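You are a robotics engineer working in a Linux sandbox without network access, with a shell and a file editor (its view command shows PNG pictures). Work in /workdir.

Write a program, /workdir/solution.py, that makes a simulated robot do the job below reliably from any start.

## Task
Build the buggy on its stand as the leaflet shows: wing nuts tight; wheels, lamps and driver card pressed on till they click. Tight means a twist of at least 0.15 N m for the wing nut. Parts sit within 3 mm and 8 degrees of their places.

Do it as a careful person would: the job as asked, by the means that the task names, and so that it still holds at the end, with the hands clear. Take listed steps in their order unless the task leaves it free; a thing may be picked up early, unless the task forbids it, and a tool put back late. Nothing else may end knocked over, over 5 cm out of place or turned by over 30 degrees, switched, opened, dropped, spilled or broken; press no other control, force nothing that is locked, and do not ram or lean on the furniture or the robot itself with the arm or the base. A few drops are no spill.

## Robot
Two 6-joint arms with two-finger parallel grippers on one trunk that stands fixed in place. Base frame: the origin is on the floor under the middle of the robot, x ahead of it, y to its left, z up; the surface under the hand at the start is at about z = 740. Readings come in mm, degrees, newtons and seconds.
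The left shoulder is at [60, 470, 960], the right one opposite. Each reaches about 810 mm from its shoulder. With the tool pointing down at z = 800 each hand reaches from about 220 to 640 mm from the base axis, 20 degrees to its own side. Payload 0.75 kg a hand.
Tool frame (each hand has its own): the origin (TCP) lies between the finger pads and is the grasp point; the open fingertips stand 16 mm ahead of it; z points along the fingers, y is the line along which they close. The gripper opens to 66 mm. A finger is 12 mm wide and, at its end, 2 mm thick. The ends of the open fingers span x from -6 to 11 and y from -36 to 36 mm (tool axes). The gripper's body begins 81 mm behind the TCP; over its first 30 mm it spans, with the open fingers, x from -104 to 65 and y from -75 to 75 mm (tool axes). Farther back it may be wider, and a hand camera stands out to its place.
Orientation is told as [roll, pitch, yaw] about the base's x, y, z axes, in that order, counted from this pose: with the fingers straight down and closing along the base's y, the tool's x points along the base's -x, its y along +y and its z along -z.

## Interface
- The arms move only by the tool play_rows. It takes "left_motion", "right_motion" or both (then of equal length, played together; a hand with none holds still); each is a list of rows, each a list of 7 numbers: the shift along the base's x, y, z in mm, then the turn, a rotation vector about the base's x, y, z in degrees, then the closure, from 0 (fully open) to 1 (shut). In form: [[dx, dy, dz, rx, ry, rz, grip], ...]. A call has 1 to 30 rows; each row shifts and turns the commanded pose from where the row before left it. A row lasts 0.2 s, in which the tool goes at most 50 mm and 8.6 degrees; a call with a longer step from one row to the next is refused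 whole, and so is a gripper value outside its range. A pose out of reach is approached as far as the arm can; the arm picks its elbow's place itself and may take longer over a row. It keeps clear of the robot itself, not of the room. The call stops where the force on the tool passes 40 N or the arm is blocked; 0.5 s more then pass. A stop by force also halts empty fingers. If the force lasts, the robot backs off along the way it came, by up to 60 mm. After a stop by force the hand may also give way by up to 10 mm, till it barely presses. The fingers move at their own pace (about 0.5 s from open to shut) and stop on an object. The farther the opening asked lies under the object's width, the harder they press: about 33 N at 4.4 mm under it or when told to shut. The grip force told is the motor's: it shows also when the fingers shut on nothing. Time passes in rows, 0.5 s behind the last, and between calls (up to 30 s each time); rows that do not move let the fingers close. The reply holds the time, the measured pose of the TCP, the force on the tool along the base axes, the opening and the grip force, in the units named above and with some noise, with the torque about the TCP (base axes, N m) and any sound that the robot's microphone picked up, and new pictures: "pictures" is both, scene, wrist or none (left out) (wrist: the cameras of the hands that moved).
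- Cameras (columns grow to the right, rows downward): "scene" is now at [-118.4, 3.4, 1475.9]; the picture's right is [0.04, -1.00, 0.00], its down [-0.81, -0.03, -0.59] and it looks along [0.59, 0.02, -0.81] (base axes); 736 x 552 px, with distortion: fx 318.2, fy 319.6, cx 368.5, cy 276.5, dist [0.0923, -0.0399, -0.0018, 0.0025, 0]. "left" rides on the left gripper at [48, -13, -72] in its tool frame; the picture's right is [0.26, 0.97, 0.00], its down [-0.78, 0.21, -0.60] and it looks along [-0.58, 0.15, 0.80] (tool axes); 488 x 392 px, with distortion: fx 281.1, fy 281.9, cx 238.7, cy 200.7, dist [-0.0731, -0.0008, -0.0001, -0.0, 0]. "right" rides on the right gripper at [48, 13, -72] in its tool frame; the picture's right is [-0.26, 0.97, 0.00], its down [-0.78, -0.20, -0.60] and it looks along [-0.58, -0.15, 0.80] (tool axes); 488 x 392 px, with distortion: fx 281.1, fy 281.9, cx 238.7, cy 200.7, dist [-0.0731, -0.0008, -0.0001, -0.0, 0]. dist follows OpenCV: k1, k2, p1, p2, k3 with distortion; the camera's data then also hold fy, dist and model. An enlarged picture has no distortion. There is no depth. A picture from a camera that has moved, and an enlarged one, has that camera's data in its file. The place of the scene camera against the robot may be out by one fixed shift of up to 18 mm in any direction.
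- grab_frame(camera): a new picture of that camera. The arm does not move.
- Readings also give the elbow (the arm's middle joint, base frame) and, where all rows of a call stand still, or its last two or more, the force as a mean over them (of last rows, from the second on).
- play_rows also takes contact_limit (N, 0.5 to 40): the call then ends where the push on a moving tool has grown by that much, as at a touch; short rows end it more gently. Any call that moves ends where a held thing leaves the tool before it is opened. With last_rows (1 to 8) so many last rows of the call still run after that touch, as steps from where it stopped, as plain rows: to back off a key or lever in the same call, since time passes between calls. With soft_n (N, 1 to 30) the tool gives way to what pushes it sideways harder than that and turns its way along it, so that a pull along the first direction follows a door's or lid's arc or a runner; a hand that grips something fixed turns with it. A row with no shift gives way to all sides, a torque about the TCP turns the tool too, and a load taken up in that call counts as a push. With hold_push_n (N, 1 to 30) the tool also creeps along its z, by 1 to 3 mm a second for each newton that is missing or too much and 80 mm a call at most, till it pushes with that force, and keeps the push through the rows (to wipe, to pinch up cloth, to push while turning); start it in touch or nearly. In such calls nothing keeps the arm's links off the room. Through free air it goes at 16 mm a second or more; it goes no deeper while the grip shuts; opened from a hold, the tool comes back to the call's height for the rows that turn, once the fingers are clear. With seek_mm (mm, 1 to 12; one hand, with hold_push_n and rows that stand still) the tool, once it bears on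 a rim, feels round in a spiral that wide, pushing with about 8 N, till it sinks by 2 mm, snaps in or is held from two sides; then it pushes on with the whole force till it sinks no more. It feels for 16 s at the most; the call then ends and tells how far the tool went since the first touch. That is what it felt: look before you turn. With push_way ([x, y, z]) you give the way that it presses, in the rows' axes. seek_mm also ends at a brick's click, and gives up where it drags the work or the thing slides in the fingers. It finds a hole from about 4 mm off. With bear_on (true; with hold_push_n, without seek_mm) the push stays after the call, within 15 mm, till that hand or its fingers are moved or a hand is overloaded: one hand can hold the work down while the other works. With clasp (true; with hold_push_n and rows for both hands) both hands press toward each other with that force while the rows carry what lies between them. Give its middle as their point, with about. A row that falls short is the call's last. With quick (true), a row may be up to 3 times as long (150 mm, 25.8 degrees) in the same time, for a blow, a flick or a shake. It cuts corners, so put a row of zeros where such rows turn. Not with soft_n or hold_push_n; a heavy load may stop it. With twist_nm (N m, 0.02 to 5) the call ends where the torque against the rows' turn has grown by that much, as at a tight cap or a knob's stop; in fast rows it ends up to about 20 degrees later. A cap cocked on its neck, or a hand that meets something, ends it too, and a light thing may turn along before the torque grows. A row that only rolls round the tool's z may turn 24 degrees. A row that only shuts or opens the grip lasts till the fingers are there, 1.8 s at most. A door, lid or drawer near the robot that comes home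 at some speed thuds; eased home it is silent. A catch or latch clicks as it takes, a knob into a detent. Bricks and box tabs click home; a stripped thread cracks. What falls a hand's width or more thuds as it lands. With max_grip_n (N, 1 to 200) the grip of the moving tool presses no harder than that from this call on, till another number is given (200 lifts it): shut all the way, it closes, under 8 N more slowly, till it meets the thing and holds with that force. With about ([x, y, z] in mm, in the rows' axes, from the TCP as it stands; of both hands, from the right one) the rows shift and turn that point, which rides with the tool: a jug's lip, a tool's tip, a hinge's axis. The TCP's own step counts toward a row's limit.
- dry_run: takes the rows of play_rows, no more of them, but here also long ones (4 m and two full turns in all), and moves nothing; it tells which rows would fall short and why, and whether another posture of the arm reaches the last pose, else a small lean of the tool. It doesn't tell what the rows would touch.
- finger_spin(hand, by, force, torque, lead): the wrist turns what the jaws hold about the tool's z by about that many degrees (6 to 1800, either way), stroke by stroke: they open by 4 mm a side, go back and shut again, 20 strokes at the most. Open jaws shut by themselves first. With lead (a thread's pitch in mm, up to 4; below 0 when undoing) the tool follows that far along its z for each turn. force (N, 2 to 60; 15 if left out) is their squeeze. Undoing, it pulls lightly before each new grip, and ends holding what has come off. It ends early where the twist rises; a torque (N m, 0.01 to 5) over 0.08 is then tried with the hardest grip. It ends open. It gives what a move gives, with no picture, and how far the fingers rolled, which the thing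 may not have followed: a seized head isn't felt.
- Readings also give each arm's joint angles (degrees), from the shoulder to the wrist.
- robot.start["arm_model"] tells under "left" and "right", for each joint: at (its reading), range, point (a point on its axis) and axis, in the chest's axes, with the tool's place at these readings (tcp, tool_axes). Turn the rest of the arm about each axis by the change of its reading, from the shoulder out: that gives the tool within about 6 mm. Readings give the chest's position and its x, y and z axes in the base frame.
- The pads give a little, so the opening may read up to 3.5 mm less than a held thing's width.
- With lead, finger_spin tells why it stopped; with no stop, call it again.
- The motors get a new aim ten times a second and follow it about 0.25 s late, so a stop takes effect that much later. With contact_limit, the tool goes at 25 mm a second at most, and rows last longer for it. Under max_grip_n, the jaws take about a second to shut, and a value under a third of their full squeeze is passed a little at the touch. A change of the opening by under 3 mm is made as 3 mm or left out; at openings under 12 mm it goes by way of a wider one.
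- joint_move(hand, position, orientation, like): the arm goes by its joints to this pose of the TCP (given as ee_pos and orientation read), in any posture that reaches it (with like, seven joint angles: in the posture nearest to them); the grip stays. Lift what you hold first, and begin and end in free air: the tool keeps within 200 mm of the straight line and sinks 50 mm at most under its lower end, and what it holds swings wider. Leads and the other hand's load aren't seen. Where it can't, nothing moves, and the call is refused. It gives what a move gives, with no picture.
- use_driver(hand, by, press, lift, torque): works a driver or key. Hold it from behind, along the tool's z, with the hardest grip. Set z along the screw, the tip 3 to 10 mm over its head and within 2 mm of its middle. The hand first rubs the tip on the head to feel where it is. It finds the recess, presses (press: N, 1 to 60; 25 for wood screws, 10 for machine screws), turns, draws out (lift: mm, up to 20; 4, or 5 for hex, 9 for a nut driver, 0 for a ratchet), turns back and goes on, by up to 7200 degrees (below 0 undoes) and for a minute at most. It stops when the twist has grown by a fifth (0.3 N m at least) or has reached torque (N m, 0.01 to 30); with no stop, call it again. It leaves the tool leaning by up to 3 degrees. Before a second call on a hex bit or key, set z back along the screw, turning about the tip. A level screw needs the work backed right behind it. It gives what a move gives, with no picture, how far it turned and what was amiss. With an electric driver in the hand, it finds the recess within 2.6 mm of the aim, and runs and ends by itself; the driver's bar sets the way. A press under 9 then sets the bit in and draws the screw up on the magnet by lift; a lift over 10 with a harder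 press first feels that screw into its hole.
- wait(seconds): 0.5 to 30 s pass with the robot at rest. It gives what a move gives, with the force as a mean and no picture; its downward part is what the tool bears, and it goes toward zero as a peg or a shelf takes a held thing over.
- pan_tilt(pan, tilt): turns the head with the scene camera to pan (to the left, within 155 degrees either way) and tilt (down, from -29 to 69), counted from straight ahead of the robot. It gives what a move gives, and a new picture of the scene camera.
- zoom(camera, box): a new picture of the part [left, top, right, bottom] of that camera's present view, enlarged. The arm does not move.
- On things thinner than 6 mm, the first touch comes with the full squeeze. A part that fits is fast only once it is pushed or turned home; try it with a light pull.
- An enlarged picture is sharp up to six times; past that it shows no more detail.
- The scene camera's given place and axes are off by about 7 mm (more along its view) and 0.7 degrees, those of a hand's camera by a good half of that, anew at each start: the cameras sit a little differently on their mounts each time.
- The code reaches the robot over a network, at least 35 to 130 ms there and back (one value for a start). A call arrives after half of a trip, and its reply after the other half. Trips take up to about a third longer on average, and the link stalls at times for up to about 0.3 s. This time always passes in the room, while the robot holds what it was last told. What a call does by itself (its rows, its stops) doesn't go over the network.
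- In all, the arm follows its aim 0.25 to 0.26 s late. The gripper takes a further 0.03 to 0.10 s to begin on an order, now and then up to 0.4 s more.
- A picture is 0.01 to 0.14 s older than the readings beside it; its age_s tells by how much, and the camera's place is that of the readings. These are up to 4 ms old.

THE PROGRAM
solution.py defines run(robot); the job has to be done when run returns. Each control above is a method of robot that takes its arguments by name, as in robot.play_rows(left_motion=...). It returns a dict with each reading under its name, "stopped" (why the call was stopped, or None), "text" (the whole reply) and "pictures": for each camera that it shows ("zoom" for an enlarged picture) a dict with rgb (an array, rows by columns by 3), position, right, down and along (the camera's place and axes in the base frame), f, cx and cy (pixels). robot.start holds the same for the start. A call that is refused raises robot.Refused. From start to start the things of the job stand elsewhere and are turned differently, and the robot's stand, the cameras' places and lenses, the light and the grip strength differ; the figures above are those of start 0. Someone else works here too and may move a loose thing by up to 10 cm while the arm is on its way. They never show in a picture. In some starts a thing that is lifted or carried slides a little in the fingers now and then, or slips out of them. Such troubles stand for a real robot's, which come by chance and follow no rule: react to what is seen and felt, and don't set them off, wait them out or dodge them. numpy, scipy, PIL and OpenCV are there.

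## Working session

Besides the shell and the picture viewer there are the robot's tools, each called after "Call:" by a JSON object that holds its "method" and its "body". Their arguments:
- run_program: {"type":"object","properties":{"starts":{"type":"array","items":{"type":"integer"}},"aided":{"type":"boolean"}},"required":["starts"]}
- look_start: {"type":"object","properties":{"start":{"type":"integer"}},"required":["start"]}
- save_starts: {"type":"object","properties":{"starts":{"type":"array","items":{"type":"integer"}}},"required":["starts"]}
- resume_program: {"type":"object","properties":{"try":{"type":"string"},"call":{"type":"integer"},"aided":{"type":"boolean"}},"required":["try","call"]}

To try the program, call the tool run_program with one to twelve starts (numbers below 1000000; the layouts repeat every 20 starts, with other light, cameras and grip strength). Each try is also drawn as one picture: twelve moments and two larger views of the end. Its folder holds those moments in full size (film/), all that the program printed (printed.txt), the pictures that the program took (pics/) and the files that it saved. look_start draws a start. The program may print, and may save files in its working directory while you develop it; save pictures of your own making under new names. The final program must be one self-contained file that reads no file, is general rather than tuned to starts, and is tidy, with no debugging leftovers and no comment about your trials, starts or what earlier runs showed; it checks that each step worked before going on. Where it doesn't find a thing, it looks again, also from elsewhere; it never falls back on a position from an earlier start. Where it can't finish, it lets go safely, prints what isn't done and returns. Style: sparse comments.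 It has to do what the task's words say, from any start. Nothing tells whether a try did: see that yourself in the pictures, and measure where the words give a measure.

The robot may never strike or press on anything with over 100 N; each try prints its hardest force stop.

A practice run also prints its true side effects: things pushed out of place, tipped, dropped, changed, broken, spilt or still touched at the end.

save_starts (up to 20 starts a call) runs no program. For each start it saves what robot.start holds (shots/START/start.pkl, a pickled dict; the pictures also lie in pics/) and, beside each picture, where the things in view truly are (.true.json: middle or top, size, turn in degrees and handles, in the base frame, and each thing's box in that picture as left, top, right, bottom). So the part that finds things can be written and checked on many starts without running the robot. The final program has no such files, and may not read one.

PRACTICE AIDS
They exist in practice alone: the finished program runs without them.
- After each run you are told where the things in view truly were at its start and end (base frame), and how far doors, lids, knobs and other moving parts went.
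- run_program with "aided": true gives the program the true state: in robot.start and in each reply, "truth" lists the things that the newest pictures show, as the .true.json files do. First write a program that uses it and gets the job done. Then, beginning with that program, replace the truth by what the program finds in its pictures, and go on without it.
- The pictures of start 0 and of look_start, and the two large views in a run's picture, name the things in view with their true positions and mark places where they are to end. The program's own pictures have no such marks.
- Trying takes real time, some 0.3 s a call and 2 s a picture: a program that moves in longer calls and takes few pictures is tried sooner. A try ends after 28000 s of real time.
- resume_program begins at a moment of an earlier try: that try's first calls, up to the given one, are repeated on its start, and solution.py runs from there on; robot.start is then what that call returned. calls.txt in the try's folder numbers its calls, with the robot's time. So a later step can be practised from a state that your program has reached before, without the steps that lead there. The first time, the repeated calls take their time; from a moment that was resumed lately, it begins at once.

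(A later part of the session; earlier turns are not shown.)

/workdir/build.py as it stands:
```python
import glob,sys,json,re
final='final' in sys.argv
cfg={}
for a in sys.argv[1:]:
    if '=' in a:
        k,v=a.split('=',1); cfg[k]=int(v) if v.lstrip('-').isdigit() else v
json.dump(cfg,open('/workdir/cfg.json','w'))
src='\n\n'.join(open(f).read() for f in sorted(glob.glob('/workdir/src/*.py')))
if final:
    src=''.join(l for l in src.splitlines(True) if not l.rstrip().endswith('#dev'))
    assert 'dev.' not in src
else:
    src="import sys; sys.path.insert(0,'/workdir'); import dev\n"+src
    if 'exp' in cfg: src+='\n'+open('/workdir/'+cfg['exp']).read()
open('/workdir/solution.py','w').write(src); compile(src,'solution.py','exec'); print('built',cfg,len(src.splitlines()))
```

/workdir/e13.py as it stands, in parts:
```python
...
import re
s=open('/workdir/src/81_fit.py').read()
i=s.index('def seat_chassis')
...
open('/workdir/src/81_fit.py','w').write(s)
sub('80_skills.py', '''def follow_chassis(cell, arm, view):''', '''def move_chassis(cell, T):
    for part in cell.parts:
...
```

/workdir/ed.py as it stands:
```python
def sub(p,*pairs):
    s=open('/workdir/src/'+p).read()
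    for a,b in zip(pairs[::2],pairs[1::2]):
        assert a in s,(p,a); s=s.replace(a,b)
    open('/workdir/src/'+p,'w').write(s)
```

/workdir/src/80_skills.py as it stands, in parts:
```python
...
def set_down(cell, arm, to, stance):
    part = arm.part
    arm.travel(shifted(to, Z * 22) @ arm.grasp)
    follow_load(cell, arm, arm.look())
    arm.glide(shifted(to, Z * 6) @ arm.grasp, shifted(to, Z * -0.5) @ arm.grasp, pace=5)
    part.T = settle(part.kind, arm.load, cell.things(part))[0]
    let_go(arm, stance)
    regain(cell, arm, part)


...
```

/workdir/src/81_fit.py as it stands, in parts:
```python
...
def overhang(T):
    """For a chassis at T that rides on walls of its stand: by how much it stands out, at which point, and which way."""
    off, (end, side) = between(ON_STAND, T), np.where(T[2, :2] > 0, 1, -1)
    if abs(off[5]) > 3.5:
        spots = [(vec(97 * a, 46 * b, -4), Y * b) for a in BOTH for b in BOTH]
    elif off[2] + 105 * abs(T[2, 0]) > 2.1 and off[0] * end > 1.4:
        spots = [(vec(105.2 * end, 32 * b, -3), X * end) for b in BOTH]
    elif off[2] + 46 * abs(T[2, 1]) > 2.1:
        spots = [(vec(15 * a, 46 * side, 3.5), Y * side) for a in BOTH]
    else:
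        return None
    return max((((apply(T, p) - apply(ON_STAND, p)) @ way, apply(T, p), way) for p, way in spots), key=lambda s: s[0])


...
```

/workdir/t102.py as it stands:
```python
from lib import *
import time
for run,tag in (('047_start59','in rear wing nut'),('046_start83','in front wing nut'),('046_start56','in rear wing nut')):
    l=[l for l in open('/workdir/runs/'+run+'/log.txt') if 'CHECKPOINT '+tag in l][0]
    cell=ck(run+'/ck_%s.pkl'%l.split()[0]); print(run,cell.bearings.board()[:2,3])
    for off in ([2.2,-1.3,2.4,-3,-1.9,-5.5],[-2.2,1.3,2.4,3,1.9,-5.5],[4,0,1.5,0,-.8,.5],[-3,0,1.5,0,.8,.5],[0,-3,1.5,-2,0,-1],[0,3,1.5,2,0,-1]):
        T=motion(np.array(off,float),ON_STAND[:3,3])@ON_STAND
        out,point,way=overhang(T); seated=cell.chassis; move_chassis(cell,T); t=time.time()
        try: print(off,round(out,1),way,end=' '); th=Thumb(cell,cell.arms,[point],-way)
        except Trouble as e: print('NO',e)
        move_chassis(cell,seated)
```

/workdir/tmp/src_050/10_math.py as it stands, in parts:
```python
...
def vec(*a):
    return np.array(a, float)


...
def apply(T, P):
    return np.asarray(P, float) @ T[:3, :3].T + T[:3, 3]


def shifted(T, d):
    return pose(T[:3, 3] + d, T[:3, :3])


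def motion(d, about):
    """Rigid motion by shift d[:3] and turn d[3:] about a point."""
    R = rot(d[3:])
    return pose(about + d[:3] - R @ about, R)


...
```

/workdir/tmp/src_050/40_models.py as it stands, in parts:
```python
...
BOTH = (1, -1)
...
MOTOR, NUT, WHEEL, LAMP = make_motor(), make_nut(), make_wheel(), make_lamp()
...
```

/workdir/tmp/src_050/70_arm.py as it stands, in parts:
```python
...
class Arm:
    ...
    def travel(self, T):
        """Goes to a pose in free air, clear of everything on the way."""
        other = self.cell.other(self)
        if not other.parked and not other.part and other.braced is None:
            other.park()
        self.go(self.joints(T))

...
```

View /workdir/tmp/a.png

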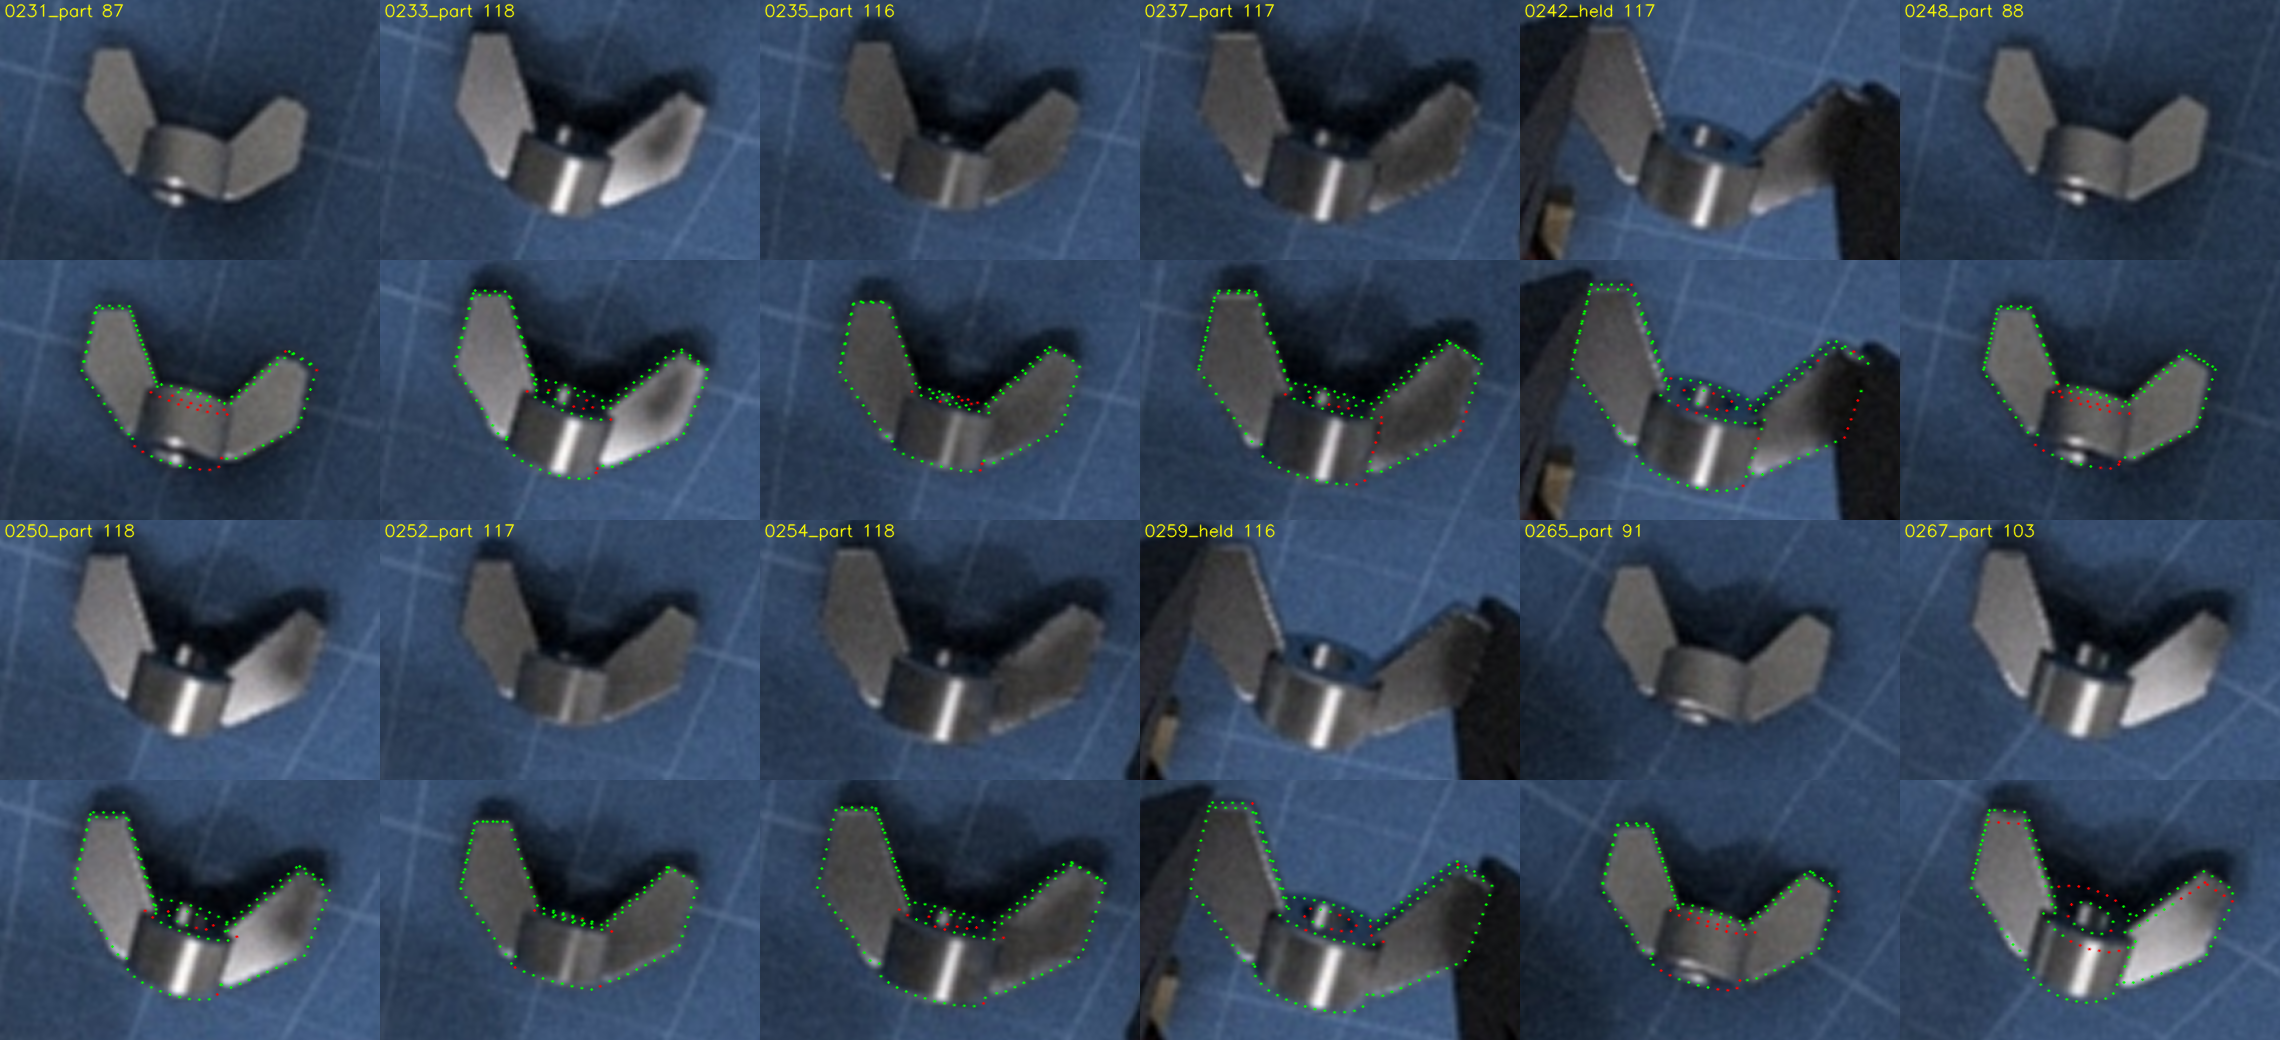

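```bash
cd /workdir; cat > e15.py <<'EOF'
from ed import sub
sub('80_skills.py', """    part = arm.part
    arm.travel(shifted(to, Z * 22) @ arm.grasp)
""", """    part = arm.part
    if part.kind is NUT and part.T[2, 2] < -0.25:
        # A nut that lay on its wings easily tips onto them again, so it is put down more or less base first.
        tilt, lift = cell.rng.uniform(size=2)
        to = motion(np.r_[0, 0, 3 * tilt * lift, np.cross(to[:3, 2], Z) * 14 * tilt], apply(to, Z * 10.5)) @ to
    arm.travel(shifted(to, Z * 22) @ arm.grasp)
""")
sub('81_fit.py', "[(vec(105.2 * end, 32 * b, -3), X * end) for b in BOTH]", "[(vec(73.5 * end, 33 * b, 18.5), X * end) for b in BOTH]")
EOF
PYTHONPATH=. python e15.py; sed -i 's/\[4,0,1.5,0,-.8,.5\],/[4,0,1.5,0,-.8,.5],[4,0,1.5,0,-.8,-.5],/; s/(.046_start56.,.in rear wing nut.))/("046_start56","in rear wing nut"),("046_start70","in rear wing nut"),("045_start50","in rear wing nut"),("046_start55","in rear wing nut"))/' t102.py; ./r t102.py | grep -v "^\[0,"; grep -n "def motion" -A8 src/10_math.py; grep -n "def between" -A8 src/10_math.py
```

```text
047_start59 [458.85  50.26]
[2.2, -1.3, 2.4, -3, -1.9, -5.5] 10.4 [-0. -1. -0.] 0 0s thumb right 2.31 [114.7 -59.4 25.2] lean 38.00
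[-2.2, 1.3, 2.4, 3, 1.9, -5.5] 10.4 [0. 1. 0.] 0 0s thumb left 1.53 [-74.1 57.8 25.2] lean 25.00
[4, 0, 1.5, 0, -0.8, 0.5] 4.0 [1. 0. 0.] 0 0s thumb right 7.18 [100.8 -32.4 42.0] lean 38.00
[4, 0, 1.5, 0, -0.8, -0.5] 4.0 [1. 0. 0.] 0 0s thumb left 3.64 [100.6 32.4 42.0] lean 25.00
[-3, 0, 1.5, 0, 0.8, 0.5] 3.0 [-1. -0. -0.] 0 0s thumb left 1.42 [-57.6 32.4 42.0] lean 25.00
046_start83 [448.43  51.77]
[2.2, -1.3, 2.4, -3, -1.9, -5.5] 10.4 [-0. -1. -0.] 0 0s thumb right 2.20 [114.7 -59.4 25.2] lean 38.00
[-2.2, 1.3, 2.4, 3, 1.9, -5.5] 10.4 [0. 1. 0.] 0 0s thumb left 1.53 [-74.1 57.8 25.2] lean 25.00
[4, 0, 1.5, 0, -0.8, 0.5] 4.0 [1. 0. 0.] 0 0s thumb left 6.09 [103.0 -32.4 42.0] lean 38.00
[4, 0, 1.5, 0, -0.8, -0.5] 4.0 [1. 0. 0.] 0 0s thumb left 3.25 [100.6 32.4 42.0] lean 25.00
[-3, 0, 1.5, 0, 0.8, 0.5] 3.0 [-1. -0. -0.] 0 0s thumb left 1.42 [-57.6 32.4 42.0] lean 25.00
046_start56 [425.56 104.69]
[2.2, -1.3, 2.4, -3, -1.9, -5.5] 10.4 [-0. -1. -0.] 0 0s thumb right 3.21 [114.7 -59.7 25.2] lean 50.00
[-2.2, 1.3, 2.4, 3, 1.9, -5.5] 10.4 [0. 1. 0.] 0 0s thumb left 1.53 [-74.1 57.8 25.2] lean 25.00
[4, 0, 1.5, 0, -0.8, 0.5] 4.0 [1. 0. 0.] 0 0s thumb left 4.26 [100.6 -32.4 42.0] lean 12.00
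[4, 0, 1.5, 0, -0.8, -0.5] 4.0 [1. 0. 0.] 0 0s thumb left 2.33 [100.4 32.4 42.0] lean 25.00
[-3, 0, 1.5, 0, 0.8, 0.5] 3.0 [-1. -0. -0.] 0 0s thumb left 1.42 [-57.6 32.4 42.0] lean 25.00
046_start70 [397.42   2.8 ]
[2.2, -1.3, 2.4, -3, -1.9, -5.5] 10.4 [-0. -1. -0.] 0 0s thumb right 1.59 [114.7 -57.6 25.2] lean 38.00
[-2.2, 1.3, 2.4, 3, 1.9, -5.5] 10.4 [0. 1. 0.] 0 0s thumb left 1.53 [-74.1 57.8 25.2] lean 25.00
[4, 0, 1.5, 0, -0.8, 0.5] 4.0 [1. 0. 0.] 0 0s thumb right 3.23 [100.6 -32.4 42.0] lean 25.00
[4, 0, 1.5, 0, -0.8, -0.5] 4.0 [1. 0. 0.] 0 0s thumb left 2.64 [100.3 32.4 42.0] lean 38.00
[-3, 0, 1.5, 0, 0.8, 0.5] 3.0 [-1. -0. -0.] 0 0s thumb left 1.42 [-57.6 32.4 42.0] lean 25.00
045_start50 [409.79   8.06]
[2.2, -1.3, 2.4, -3, -1.9, -5.5] 10.4 [-0. -1. -0.] 0 0s thumb right 1.69 [114.7 -58.9 25.2] lean 50.00
[-2.2, 1.3, 2.4, 3, 1.9, -5.5] 10.4 [0. 1. 0.] 0 0s thumb left 1.53 [-74.1 57.8 25.2] lean 25.00
[4, 0, 1.5, 0, -0.8, 0.5] 4.0 [1. 0. 0.] 0 0s thumb right 3.54 [101.6 -32.4 42.0] lean 38.00
[4, 0, 1.5, 0, -0.8, -0.5] 4.0 [1. 0. 0.] 0 0s thumb left 2.89 [100.1 32.4 42.0] lean 50.00
[-3, 0, 1.5, 0, 0.8, 0.5] 3.0 [-1. -0. -0.] 0 0s thumb left 1.42 [-57.6 32.4 42.0] lean 25.00
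046_start55 [395.44   5.04]
[2.2, -1.3, 2.4, -3, -1.9, -5.5] 10.4 [-0. -1. -0.] 0 0s thumb right 1.59 [114.7 -57.6 25.2] lean 38.00
[-2.2, 1.3, 2.4, 3, 1.9, -5.5] 10.4 [0. 1. 0.] 0 0s thumb left 1.53 [-74.1 57.8 25.2] lean 25.00
[4, 0, 1.5, 0, -0.8, 0.5] 4.0 [1. 0. 0.] 0 0s thumb right 3.23 [100.6 -32.4 42.0] lean 25.00
[4, 0, 1.5, 0, -0.8, -0.5] 4.0 [1. 0. 0.] 0 0s thumb left 2.55 [100.3 32.4 42.0] lean 38.00
[-3, 0, 1.5, 0, 0.8, 0.5] 3.0 [-1. -0. -0.] 0 0s thumb left 1.42 [-57.6 32.4 42.0] lean 25.00
60:def motion(d, about):
61-    """Rigid motion by shift d[:3] and turn d[3:] about a point."""
62-    R = rot(d[3:])
63-    return pose(about + d[:3] - R @ about, R)
64-
65-
66-def between(A, B, about=None):
67-    """The shift and turn that take pose A to pose B."""
68-    about = A[:3, 3] if about is None else about
66:def between(A, B, about=None):
67-    """The shift and turn that take pose A to pose B."""
68-    about = A[:3, 3] if about is None else about
69-    M = B @ inv(A)
70-    return np.r_[apply(M, about) - about, rotvec(M[:3, :3])]
71-
72-
73-def spread(shift, turn, R=np.eye(3)):
74-    """Square root of a pose covariance, from deviations along the axes of R."""
```

```bash
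cd /workdir; python build.py final; cp solution.py tmp/final_051.py; rm -rf tmp/src_051; cp -r src tmp/src_051; diff tmp/final_050.py solution.py | head -150; cat > t106.py <<'EOF'
import ast,builtins,symtable
src=open('/workdir/solution.py').read(); g={}; exec(compile(src,'s','exec'),g)
def walk(t):
    for s in t.get_symbols():
        if s.is_global() and s.is_referenced() and s.get_name() not in g and not hasattr(builtins,s.get_name()): print('UNDEFINED',s.get_name(),t.get_name())
    for c in t.get_children(): walk(c)
walk(symtable.symtable(src,'s','exec')); print('checked')
EOF
./r t106.py
```

```text
built {} 2742
1877a1878,1884
> def move_chassis(cell, T):
>     for part in cell.parts:
>         if part.seat:
>             part.T = T @ inv(cell.chassis) @ part.T
>     cell.chassis = T
> 
> 
1885,1889c1892
<     kept = motion(np.clip(between(ON_STAND, seen), -play, play), ON_STAND[:3, 3]) @ ON_STAND
<     for part in cell.parts:
<         if part.seat:
<             part.T = kept @ inv(cell.chassis) @ part.T
<     cell.chassis = kept
---
>     move_chassis(cell, motion(np.clip(between(ON_STAND, seen), -play, play), ON_STAND[:3, 3]) @ ON_STAND)
1980a1984,1987
>     if part.kind is NUT and part.T[2, 2] < -0.25:
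>         # A nut that lay on its wings easily tips onto them again, so it is put down more or less base first.
>         tilt, lift = cell.rng.uniform(size=2)
>         to = motion(np.r_[0, 0, 3 * tilt * lift, np.cross(to[:3, 2], Z) * 14 * tilt], apply(to, Z * 10.5)) @ to
2309a2317,2354
> def overhang(T):
>     """For a chassis at T that rides on walls of its stand: by how much it stands out, at which point, and which way."""
>     off, (end, side) = between(ON_STAND, T), np.where(T[2, :2] > 0, 1, -1)
>     if abs(off[5]) > 3.5:
>         spots = [(vec(97 * a, 46 * b, -4), Y * b) for a in BOTH for b in BOTH]
>     elif off[2] + 105 * abs(T[2, 0]) > 2.1 and off[0] * end > 1.4:
>         spots = [(vec(73.5 * end, 33 * b, 18.5), X * end) for b in BOTH]
>     elif off[2] + 46 * abs(T[2, 1]) > 2.1:
>         spots = [(vec(15 * a, 46 * side, 3.5), Y * side) for a in BOTH]
>     else:
>         return None
>     return max((((apply(T, p) - apply(ON_STAND, p)) @ way, apply(T, p), way) for p, way in spots), key=lambda s: s[0])
> 
> 
> def locate_chassis(cell, arm, view):
>     """The pose of the chassis, also where it has left its place on the stand. None if it is not seen well."""
>     fit = fit_chassis(cell, arm, view, spread((0.8, 1.5, 1.2), (1.5, 0.5, 1.2)))
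>     if fit.quality < 0.5:
>         wide = fit_chassis(cell, arm, view, spread(2.2, (3, 2, 4.5)))
>         fit = wide if wide.quality > max(fit.quality + 0.1, 0.48) else fit
>     return fit.M @ cell.chassis if fit.quality > 0.4 and fit.points > 100 else None
> 
> 
> def nudge_chassis(cell, T):
>     """Pushes a chassis at T back where it stands out most. Returns the arm that did."""
>     (out, point, way), seated = overhang(T), cell.chassis
>     move_chassis(cell, T)
>     try:
>         thumb = Thumb(cell, cell.arms, [point], -way)
>         thumb.come()
>     finally:
>         move_chassis(cell, seated)
>     thumb.arm.creep(-way * (out + 2))
>     thumb.push(-way * 4)
>     thumb.leave()
>     return thumb.arm
> 
> 
2311,2317c2356,2360
<     """A level push may leave the chassis riding on a wall of its stand; then it is nudged back. Returns the arm last used."""
<     for _ in range(5):
<         fit = fit_chassis(cell, arm, arm.look(), spread((0.8, 1.5, 1.2), (1.5, 0.5, 1.2)))
<         T = fit.M @ cell.chassis
<         side = 1 if T[2, 1] > 0 else -1
<         if fit.quality > 0.4 and fit.points > 100:
<             if apply(T, Y * 46 * side)[2] < ON_STAND[2, 3] + 2.1:
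---
>     """A level push or a twist may leave the chassis riding on its stand; then it is nudged back. Returns the arm last used."""
>     for _ in range(6):
>         T = locate_chassis(cell, arm, arm.look())
>         if T is not None:
>             if not overhang(T):
2319,2325c2362
<             ends = sorted((apply(T, vec(x, 46 * side, 3.5)) for x in (15, -15)), key=lambda p: -side * p[1])
<             thumb = Thumb(cell, cell.arms, ends[:1], -side * Y)
<             thumb.come()
<             thumb.arm.creep(thumb.way * (side * ends[0][1] - 44))
<             thumb.push(thumb.way * 4)
<             thumb.leave()
<             arm = thumb.arm
---
>             arm = nudge_chassis(cell, T)
2388a2426,2428
>         chassis = locate_chassis(cell, arm, view)
>         if chassis is not None and overhang(chassis):
>             raise Trouble('the chassis rides up on its stand')
2460c2500
<         arm, bearing = self.arm, False
---
>         arm, bearing = self.arm, self.height < 1
2635c2675
<         if seat.kind is WHEEL:
---
>         if seat.kind in (NUT, WHEEL):
UNDEFINED s top
UNDEFINED gap top
checked
```

Call:
{"method": "run_program", "body": {"starts": [111,114,100,102]}}

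```text
start 111: the program ran to its end; ended at 1382 s after 952 calls; force stops 0; side effects: none; picture: runs/051_start111/film.png
truly, at the start (base frame, mm): yellow drive motor middle [405.0, 282.0, 760.0], turned 0.0 degrees; yellow drive motor middle [535.0, 282.0, 760.0], turned -180.0 degrees; yellow drive motor middle [405.0, -182.0, 760.0], turned 0.0 degrees; yellow drive motor middle [535.0, -182.0, 760.0], turned -180.0 degrees; teal clamp bar middle [457.0, 390.0, 760.0], turned -90.0 degrees; teal clamp bar middle [509.0, 390.0, 760.0], turned -90.0 degrees; grey bumper middle [651.0, 445.0, 750.0], turned 81.0 degrees; block battery middle [415.0, -227.0, 773.0], turned -154.0 degrees; flag mast middle [580.0, -303.0, 801.0], turned -90.0 degrees; red wheel middle [363.0, 184.0, 775.0], turned 0.0 degrees; red wheel middle [453.0, 184.0, 775.0], turned -180.0 degrees; red wheel middle [363.0, -84.0, 775.0], turned 0.0 degrees; red wheel middle [453.0, -84.0, 775.0], turned 180.0 degrees; wing nut middle [360.0, 443.0, 755.0], turned 81.0 degrees; amber lamp middle [513.0, -97.0, 756.0], turned -75.0 degrees; wing nut middle [548.0, 436.0, 755.0], turned 117.0 degrees
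truly, at the end (base frame, mm): yellow drive motor middle [449.0, 94.0, 781.0], turned 1.0 degrees; yellow drive motor middle [532.0, 95.0, 781.0], turned -179.0 degrees; yellow drive motor middle [450.0, 15.0, 781.0], turned 1.0 degrees; yellow drive motor middle [533.0, 17.0, 781.0], turned -179.0 degrees; teal clamp bar middle [436.0, 54.0, 795.0], turned -91.0 degrees; teal clamp bar middle [546.0, 57.0, 795.0], turned 90.0 degrees; grey bumper middle [397.0, 54.0, 776.0], turned 91.0 degrees; block battery middle [506.0, 56.0, 794.0], turned -91.0 degrees; flag mast middle [595.0, 58.0, 822.0], turned 2.0 degrees; red wheel middle [428.0, 110.0, 781.0], turned 1.0 degrees; red wheel middle [552.0, 113.0, 781.0], turned -179.0 degrees; red wheel middle [430.0, -2.0, 781.0], turned 1.0 degrees; red wheel middle [554.0, 0.0, 781.0], turned -179.0 degrees; wing nut middle [436.0, 55.0, 806.0], turned 27.0 degrees; amber lamp middle [396.0, 84.0, 791.0], turned -166.0 degrees; wing nut middle [546.0, 56.0, 806.0], turned -89.0 degrees
the buggy is built

start 114: the program ran to its end; ended at 1651 s after 1084 calls; force stops 0; side effects: none; picture: runs/051_start114/film.png
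truly, at the start (base frame, mm): yellow drive motor middle [455.0, 232.0, 760.0], turned 0.0 degrees; yellow drive motor middle [585.0, 232.0, 760.0], turned 180.0 degrees; yellow drive motor middle [455.0, -232.0, 760.0], turned 0.0 degrees; yellow drive motor middle [585.0, -232.0, 760.0], turned -180.0 degrees; teal clamp bar middle [507.0, 340.0, 760.0], turned -90.0 degrees; teal clamp bar middle [559.0, 340.0, 760.0], turned -90.0 degrees; grey bumper middle [347.0, 181.0, 755.0], turned -110.0 degrees; block battery middle [505.0, -316.0, 773.0], turned 141.0 degrees; flag mast middle [630.0, -353.0, 801.0], turned -90.0 degrees; red wheel middle [413.0, 134.0, 775.0], turned 0.0 degrees; red wheel middle [503.0, 134.0, 775.0], turned -180.0 degrees; red wheel middle [413.0, -134.0, 775.0], turned 0.0 degrees; red wheel middle [503.0, -134.0, 775.0], turned 180.0 degrees; wing nut middle [399.0, 366.0, 755.0], turned 56.0 degrees; amber lamp middle [330.0, -37.0, 747.0], turned -134.0 degrees; wing nut middle [435.0, 324.0, 755.0], turned -99.0 degrees
truly, at the end (base frame, mm): yellow drive motor middle [486.0, 47.0, 781.0], turned 7.0 degrees; yellow drive motor middle [568.0, 57.0, 781.0], turned -173.0 degrees; yellow drive motor middle [495.0, -31.0, 781.0], turned 7.0 degrees; yellow drive motor middle [577.0, -21.0, 781.0], turned -173.0 degrees; teal clamp bar middle [477.0, 6.0, 795.0], turned -85.0 degrees; teal clamp bar middle [585.0, 20.0, 795.0], turned -85.0 degrees; grey bumper middle [439.0, 2.0, 776.0], turned -83.0 degrees; block battery middle [546.0, 15.0, 794.0], turned -83.0 degrees; flag mast middle [635.0, 25.0, 822.0], turned 5.0 degrees; red wheel middle [464.0, 62.0, 781.0], turned 7.0 degrees; red wheel middle [587.0, 76.0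, 781.0], turned -173.0 degrees; red wheel middle [477.0, -50.0, 781.0], turned 7.0 degrees; red wheel middle [599.0, -35.0, 781.0], turned -173.0 degrees; wing nut middle [477.0, 7.0, 806.0], turned -133.0 degrees; amber lamp middle [434.0, 32.0, 791.0], turned -130.0 degrees; wing nut middle [586.0, 20.0, 806.0], turned -89.0 degrees
the buggy is built

start 100: the program ran to its end; ended at 2310 s after 1762 calls; force stops 32, the hardest at 57 N; side effects: none; picture: runs/051_start100/film.png
truly, at the start (base frame, mm): yellow drive motor middle [405.0, 282.0, 760.0], turned 0.0 degrees; yellow drive motor middle [535.0, 282.0, 760.0], turned 180.0 degrees; yellow drive motor middle [405.0, -182.0, 760.0], turned 0.0 degrees; yellow drive motor middle [535.0, -182.0, 760.0], turned -180.0 degrees; teal clamp bar middle [457.0, 390.0, 760.0], turned -90.0 degrees; teal clamp bar middle [509.0, 390.0, 760.0], turned -90.0 degrees; grey bumper middle [562.0, 460.0, 755.0], turned -123.0 degrees; block battery middle [489.0, -230.0, 773.0], turned 120.0 degrees; flag mast middle [580.0, -303.0, 801.0], turned -90.0 degrees; red wheel middle [363.0, 184.0, 775.0], turned 0.0 degrees; red wheel middle [453.0, 184.0, 775.0], turned -180.0 degrees; red wheel middle [363.0, -84.0, 775.0], turned 0.0 degrees; red wheel middle [453.0, -84.0, 775.0], turned 180.0 degrees; wing nut middle [355.0, 415.0, 755.0], turned 162.0 degrees; amber lamp middle [254.0, -290.0, 747.0], turned 82.0 degrees; wing nut middle [409.0, 351.0, 755.0], turned -34.0 degrees
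truly, at the end (base frame, mm): yellow drive motor middle [449.0, 85.0, 781.0], turned 2.0 degrees; yellow drive motor middle [533.0, 87.0, 781.0], turned -178.0 degrees; yellow drive motor middle [453.0, 3.0, 781.0], turned 2.0 degrees; yellow drive motor middle [536.0, 9.0, 781.0], turned -178.0 degrees; teal clamp bar middle [437.0, 45.0, 795.0], turned -146.0 degrees; teal clamp bar middle [547.0, 49.0, 795.0], turned 91.0 degrees; grey bumper middle [335.0, 345.0, 755.0], turned -90.0 degrees; block battery middle [341.0, -255.0, 773.0], turned 91.0 degrees; flag mast middle [590.0, -305.0, 801.0], turned -87.0 degrees; red wheel middle [428.0, 101.0, 780.0], turned 2.0 degrees; red wheel middle [553.0, 105.0, 781.0], turned -178.0 degrees; red wheel middle [433.0, -14.0, 777.0], turned -5.0 degrees; red wheel middle [557.0, -7.0, 781.0], turned -178.0 degrees; wing nut middle [437.0, 45.0, 805.0], turned 113.0 degrees; amber lamp middle [254.0, -290.0, 747.0], turned 82.0 degrees; wing nut middle [547.0, 49.0, 806.0], turned -87.0 degrees
trouble: the wing nut cannot be held as its seat demands
trouble: the wing nut cannot be held as its seat demands
trouble: the wing nut cannot be held as its seat demands
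trouble: the bumper is not seen at its seat
trouble: the bumper does not go in
trouble: the bumper does not go in
trouble: the left arm was stopped: stopped in row 1 (left hand): the force on the tool passed its limit at 48 N (the readings are from after the stop); the commanded pose is now the measured one
trouble: the bumper was not caught
trouble: the bumper is not seen at its seat
trouble: the bumper has slid in the fingers
trouble: the bumper has slid in the fingers
not done: bumper, left lamp, right lamp, driver card, battery, flag mast

start 102: the program ran to its end; ended at 1357 s after 932 calls; force stops 0; side effects: none; picture: runs/051_start102/film.png
truly, at the start (base frame, mm): yellow drive motor middle [405.0, 382.0, 760.0], turned 0.0 degrees; yellow drive motor middle [535.0, 382.0, 760.0], turned 180.0 degrees; yellow drive motor middle [405.0, -82.0, 760.0], turned 0.0 degrees; yellow drive motor middle [535.0, -82.0, 760.0], turned -180.0 degrees; teal clamp bar middle [457.0, 490.0, 760.0], turned -90.0 degrees; teal clamp bar middle [509.0, 490.0, 760.0], turned -90.0 degrees; grey bumper middle [532.0, 563.0, 755.0], turned 169.0 degrees; block battery middle [372.0, -243.0, 773.0], turned -16.0 degrees; flag mast middle [580.0, -203.0, 801.0], turned -90.0 degrees; red wheel middle [363.0, 284.0, 775.0], turned 0.0 degrees; red wheel middle [453.0, 284.0, 775.0], turned -180.0 degrees; red wheel middle [363.0, 16.0, 775.0], turned 0.0 degrees; red wheel middle [453.0, 16.0, 775.0], turned 180.0 degrees; wing nut middle [349.0, 529.0, 755.0], turned 32.0 degrees; amber lamp middle [314.0, 92.0, 756.0], turned -125.0 degrees; wing nut middle [539.0, 429.0, 755.0], turned 113.0 degrees
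truly, at the end (base frame, mm): yellow drive motor middle [438.0, 186.0, 781.0], turned 4.0 degrees; yellow drive motor middle [520.0, 193.0, 781.0], turned -176.0 degrees; yellow drive motor middle [444.0, 108.0, 781.0], turned 4.0 degrees; yellow drive motor middle [526.0, 114.0, 781.0], turned -176.0 degrees; teal clamp bar middle [427.0, 145.0, 795.0], turned 94.0 degrees; teal clamp bar middle [537.0, 155.0, 795.0], turned 93.0 degrees; grey bumper middle [388.0, 144.0, 776.0], turned 95.0 degrees; block battery middle [496.0, 152.0, 794.0], turned -86.0 degrees; flag mast middle [586.0, 159.0, 822.0], turned 5.0 degrees; red wheel middle [416.0, 201.0, 781.0], turned 4.0 degrees; red wheel middle [540.0, 211.0, 781.0], turned -176.0 degrees; red wheel middle [425.0, 90.0, 781.0], turned 4.0 degrees; red wheel middle [548.0, 99.0, 781.0], turned -176.0 degrees; wing nut middle [427.0, 146.0, 806.0], turned 29.0 degrees; amber lamp middle [386.0, 173.0, 791.0], turned -104.0 degrees; wing nut middle [536.0, 155.0, 806.0], turned -84.0 degrees
the buggy is built
```

```bash
cd /workdir; cmp solution.py tmp/final_051.py && echo same; wc solution.py
```

```text
same
  2742  18089 133952 solution.py
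```

Call:
{"method": "run_program", "body": {"starts": [104,105,115,116]}}

```text
start 104: the program ran to its end; ended at 1925 s after 1351 calls; force stops 0; side effects: none; picture: runs/052_start104/film.png
truly, at the start (base frame, mm): yellow drive motor middle [405.0, 232.0, 760.0], turned 0.0 degrees; yellow drive motor middle [535.0, 232.0, 760.0], turned 180.0 degrees; yellow drive motor middle [405.0, -232.0, 760.0], turned 0.0 degrees; yellow drive motor middle [535.0, -232.0, 760.0], turned -180.0 degrees; teal clamp bar middle [457.0, 340.0, 760.0], turned -90.0 degrees; teal clamp bar middle [509.0, 340.0, 760.0], turned -90.0 degrees; grey bumper middle [336.0, 327.0, 755.0], turned 84.0 degrees; block battery middle [473.0, -274.0, 773.0], turned 70.0 degrees; flag mast middle [580.0, -353.0, 801.0], turned -90.0 degrees; red wheel middle [363.0, 134.0, 775.0], turned 0.0 degrees; red wheel middle [453.0, 134.0, 775.0], turned -180.0 degrees; red wheel middle [363.0, -134.0, 775.0], turned 0.0 degrees; red wheel middle [453.0, -134.0, 775.0], turned 180.0 degrees; wing nut middle [416.0, 388.0, 755.0], turned 143.0 degrees; amber lamp middle [300.0, -330.0, 756.0], turned 96.0 degrees; wing nut middle [566.0, 320.0, 755.0], turned -8.0 degrees
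truly, at the end (base frame, mm): yellow drive motor middle [449.0, 51.0, 781.0], turned 0.0 degrees; yellow drive motor middle [532.0, 51.0, 781.0], turned -180.0 degrees; yellow drive motor middle [449.0, -28.0, 781.0], turned 0.0 degrees; yellow drive motor middle [531.0, -28.0, 781.0], turned -180.0 degrees; teal clamp bar middle [435.0, 11.0, 795.0], turned -92.0 degrees; teal clamp bar middle [545.0, 12.0, 795.0], turned -92.0 degrees; grey bumper middle [395.0, 11.0, 776.0], turned 90.0 degrees; block battery middle [504.0, 12.0, 794.0], turned 90.0 degrees; flag mast middle [594.0, 12.0, 822.0], turned 0.0 degrees; red wheel middle [428.0, 67.0, 781.0], turned 0.0 degrees; red wheel middle [552.0, 68.0, 781.0], turned -180.0 degrees; red wheel middle [428.0, -45.0, 781.0], turned 0.0 degrees; red wheel middle [552.0, -44.0, 781.0], turned -180.0 degrees; wing nut middle [435.0, 11.0, 806.0], turned -26.0 degrees; amber lamp middle [396.0, -19.0, 791.0], turned -164.0 degrees; wing nut middle [545.0, 12.0, 806.0], turned -94.0 degrees
trouble: the wing nut cannot be held as its seat demands
trouble: the wing nut cannot be held as its seat demands
trouble: the wing nut cannot be held as its seat demands
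trouble: the wing nut cannot be held as its seat demands
trouble: the wing nut slipped out of the fingers
the buggy is built

start 105: the program ran to its end; ended at 1630 s after 1146 calls; force stops 0; side effects: none; picture: runs/052_start105/film.png
truly, at the start (base frame, mm): yellow drive motor middle [405.0, 332.0, 760.0], turned 0.0 degrees; yellow drive motor middle [534.0, 332.0, 760.0], turned -180.0 degrees; yellow drive motor middle [406.0, -132.0, 760.0], turned 0.0 degrees; yellow drive motor middle [535.0, -132.0, 760.0], turned -180.0 degrees; teal clamp bar middle [457.0, 440.0, 760.0], turned -90.0 degrees; teal clamp bar middle [509.0, 440.0, 760.0], turned -90.0 degrees; grey bumper middle [597.0, 494.0, 755.0], turned -136.0 degrees; block battery middle [564.0, -181.0, 773.0], turned -132.0 degrees; flag mast middle [580.0, -253.0, 801.0], turned -90.0 degrees; red wheel middle [363.0, 234.0, 775.0], turned 0.0 degrees; red wheel middle [453.0, 234.0, 775.0], turned -180.0 degrees; red wheel middle [363.0, -34.0, 775.0], turned 0.0 degrees; red wheel middle [453.0, -34.0, 775.0], turned -180.0 degrees; wing nut middle [362.0, 502.0, 755.0], turned -52.0 degrees; amber lamp middle [575.0, -306.0, 756.0], turned 97.0 degrees; wing nut middle [416.0, 471.0, 755.0], turned 21.0 degrees
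truly, at the end (base frame, mm): yellow drive motor middle [444.0, 146.0, 781.0], turned 2.0 degrees; yellow drive motor middle [527.0, 150.0, 781.0], turned -178.0 degrees; yellow drive motor middle [447.0, 68.0, 781.0], turned 2.0 degrees; yellow drive motor middle [530.0, 71.0, 781.0], turned -178.0 degrees; teal clamp bar middle [432.0, 106.0, 795.0], turned 91.0 degrees; teal clamp bar middle [542.0, 112.0, 795.0], turned -90.0 degrees; grey bumper middle [393.0, 105.0, 776.0], turned -88.0 degrees; block battery middle [501.0, 110.0, 794.0], turned -88.0 degrees; flag mast middle [591.0, 113.0, 822.0], turned 4.0 degrees; red wheel middle [423.0, 162.0, 781.0], turned 2.0 degrees; red wheel middle [547.0, 167.0, 781.0], turned -178.0 degrees; red wheel middle [427.0, 50.0, 781.0], turned 2.0 degrees; red wheel middle [551.0, 55.0, 781.0], turned -178.0 degrees; wing nut middle [432.0, 106.0, 806.0], turned 27.0 degrees; amber lamp middle [394.0, 75.0, 791.0], turned 74.0 degrees; wing nut middle [542.0, 111.0, 806.0], turned -95.0 degrees
trouble: the front left motor is not in its seat
trouble: the wing nut cannot be held as its seat demands
the buggy is built

start 115: the program ran to its end; ended at 1664 s after 1170 calls; force stops 1, the hardest at 40 N; side effects: none; picture: runs/052_start115/film.png
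truly, at the start (base frame, mm): yellow drive motor middle [405.0, 232.0, 760.0], turned 0.0 degrees; yellow drive motor middle [535.0, 232.0, 760.0], turned 180.0 degrees; yellow drive motor middle [405.0, -232.0, 760.0], turned 0.0 degrees; yellow drive motor middle [535.0, -232.0, 760.0], turned -180.0 degrees; teal clamp bar middle [457.0, 340.0, 760.0], turned -90.0 degrees; teal clamp bar middle [509.0, 340.0, 760.0], turned -90.0 degrees; grey bumper middle [297.0, 231.0, 755.0], turned 10.0 degrees; block battery middle [485.0, -402.0, 773.0], turned -55.0 degrees; flag mast middle [580.0, -353.0, 801.0], turned -90.0 degrees; red wheel middle [363.0, 134.0, 775.0], turned 0.0 degrees; red wheel middle [453.0, 134.0, 775.0], turned -180.0 degrees; red wheel middle [363.0, -134.0, 775.0], turned 0.0 degrees; red wheel middle [453.0, -134.0, 775.0], turned 180.0 degrees; wing nut middle [390.0, 343.0, 755.0], turned 0.0 degrees; amber lamp middle [376.0, -450.0, 747.0], turned -34.0 degrees; wing nut middle [396.0, 403.0, 755.0], turned -93.0 degrees
truly, at the end (base frame, mm): yellow drive motor middle [445.0, 37.0, 781.0], turned 1.0 degrees; yellow drive motor middle [528.0, 38.0, 781.0], turned -179.0 degrees; yellow drive motor middle [446.0, -42.0, 781.0], turned 1.0 degrees; yellow drive motor middle [529.0, -40.0, 781.0], turned -179.0 degrees; teal clamp bar middle [432.0, -4.0, 795.0], turned -92.0 degrees; teal clamp bar middle [542.0, 0.0, 795.0], turned -90.0 degrees; grey bumper middle [393.0, -4.0, 776.0], turned -89.0 degrees; block battery middle [502.0, -1.0, 794.0], turned -89.0 degrees; flag mast middle [591.0, 0.0, 822.0], turned 0.0 degrees; red wheel middle [424.0, 53.0, 781.0], turned 1.0 degrees; red wheel middle [548.0, 55.0,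 781.0], turned -179.0 degrees; red wheel middle [426.0, -59.0, 781.0], turned 1.0 degrees; red wheel middle [550.0, -57.0, 781.0], turned -179.0 degrees; wing nut middle [542.0, -1.0, 806.0], turned -93.0 degrees; amber lamp middle [393.0, -34.0, 791.0], turned -13.0 degrees; wing nut middle [432.0, -3.0, 806.0], turned 91.0 degrees
trouble: the wing nut cannot be held as its seat demands
trouble: the wing nut slipped out of the fingers
trouble: the wing nut slipped out of the fingers
trouble: the lamp was not caught
the buggy is built

start 116: the program ran to its end; ended at 1421 s after 979 calls; force stops 0; side effects: none; picture: runs/052_start116/film.png
truly, at the start (base frame, mm): yellow drive motor middle [405.0, 332.0, 760.0], turned 0.0 degrees; yellow drive motor middle [535.0, 332.0, 760.0], turned 180.0 degrees; yellow drive motor middle [405.0, -132.0, 760.0], turned 0.0 degrees; yellow drive motor middle [535.0, -132.0, 760.0], turned -180.0 degrees; teal clamp bar middle [457.0, 440.0, 760.0], turned -90.0 degrees; teal clamp bar middle [509.0, 440.0, 760.0], turned -90.0 degrees; grey bumper middle [613.0, 439.0, 755.0], turned -128.0 degrees; block battery middle [500.0, -204.0, 773.0], turned 103.0 degrees; flag mast middle [580.0, -253.0, 801.0], turned -90.0 degrees; red wheel middle [363.0, 234.0, 775.0], turned 0.0 degrees; red wheel middle [453.0, 234.0, 775.0], turned -180.0 degrees; red wheel middle [363.0, -34.0, 775.0], turned 0.0 degrees; red wheel middle [453.0, -34.0, 775.0], turned 180.0 degrees; wing nut middle [380.0, 472.0, 757.0], turned -70.0 degrees; amber lamp middle [652.0, -237.0, 747.0], turned 159.0 degrees; wing nut middle [353.0, 388.0, 755.0], turned -72.0 degrees
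truly, at the end (base frame, mm): yellow drive motor middle [437.0, 146.0, 781.0], turned 2.0 degrees; yellow drive motor middle [520.0, 149.0, 781.0], turned -178.0 degrees; yellow drive motor middle [440.0, 67.0, 781.0], turned 3.0 degrees; yellow drive motor middle [522.0, 70.0, 781.0], turned -178.0 degrees; teal clamp bar middle [425.0, 105.0, 795.0], turned 91.0 degrees; teal clamp bar middle [535.0, 111.0, 795.0], turned -90.0 degrees; grey bumper middle [385.0, 105.0, 776.0], turned 92.0 degrees; block battery middle [494.0, 109.0, 794.0], turned -89.0 degrees; flag mast middle [584.0, 112.0, 822.0], turned 2.0 degrees; red wheel middle [416.0, 162.0, 781.0], turned 2.0 degrees; red wheel middle [540.0, 166.0, 781.0], turned -178.0 degrees; red wheel middle [420.0, 49.0, 781.0], turned 3.0 degrees; red wheel middle [543.0, 54.0, 781.0], turned -178.0 degrees; wing nut middle [424.0, 106.0, 806.0], turned -97.0 degrees; amber lamp middle [387.0, 75.0, 791.0], turned -131.0 degrees; wing nut middle [534.0, 110.0, 806.0], turned -77.0 degrees
the buggy is built
```

```bash
cd /workdir; cmp solution.py tmp/final_051.py && echo same
```

```text
same
```

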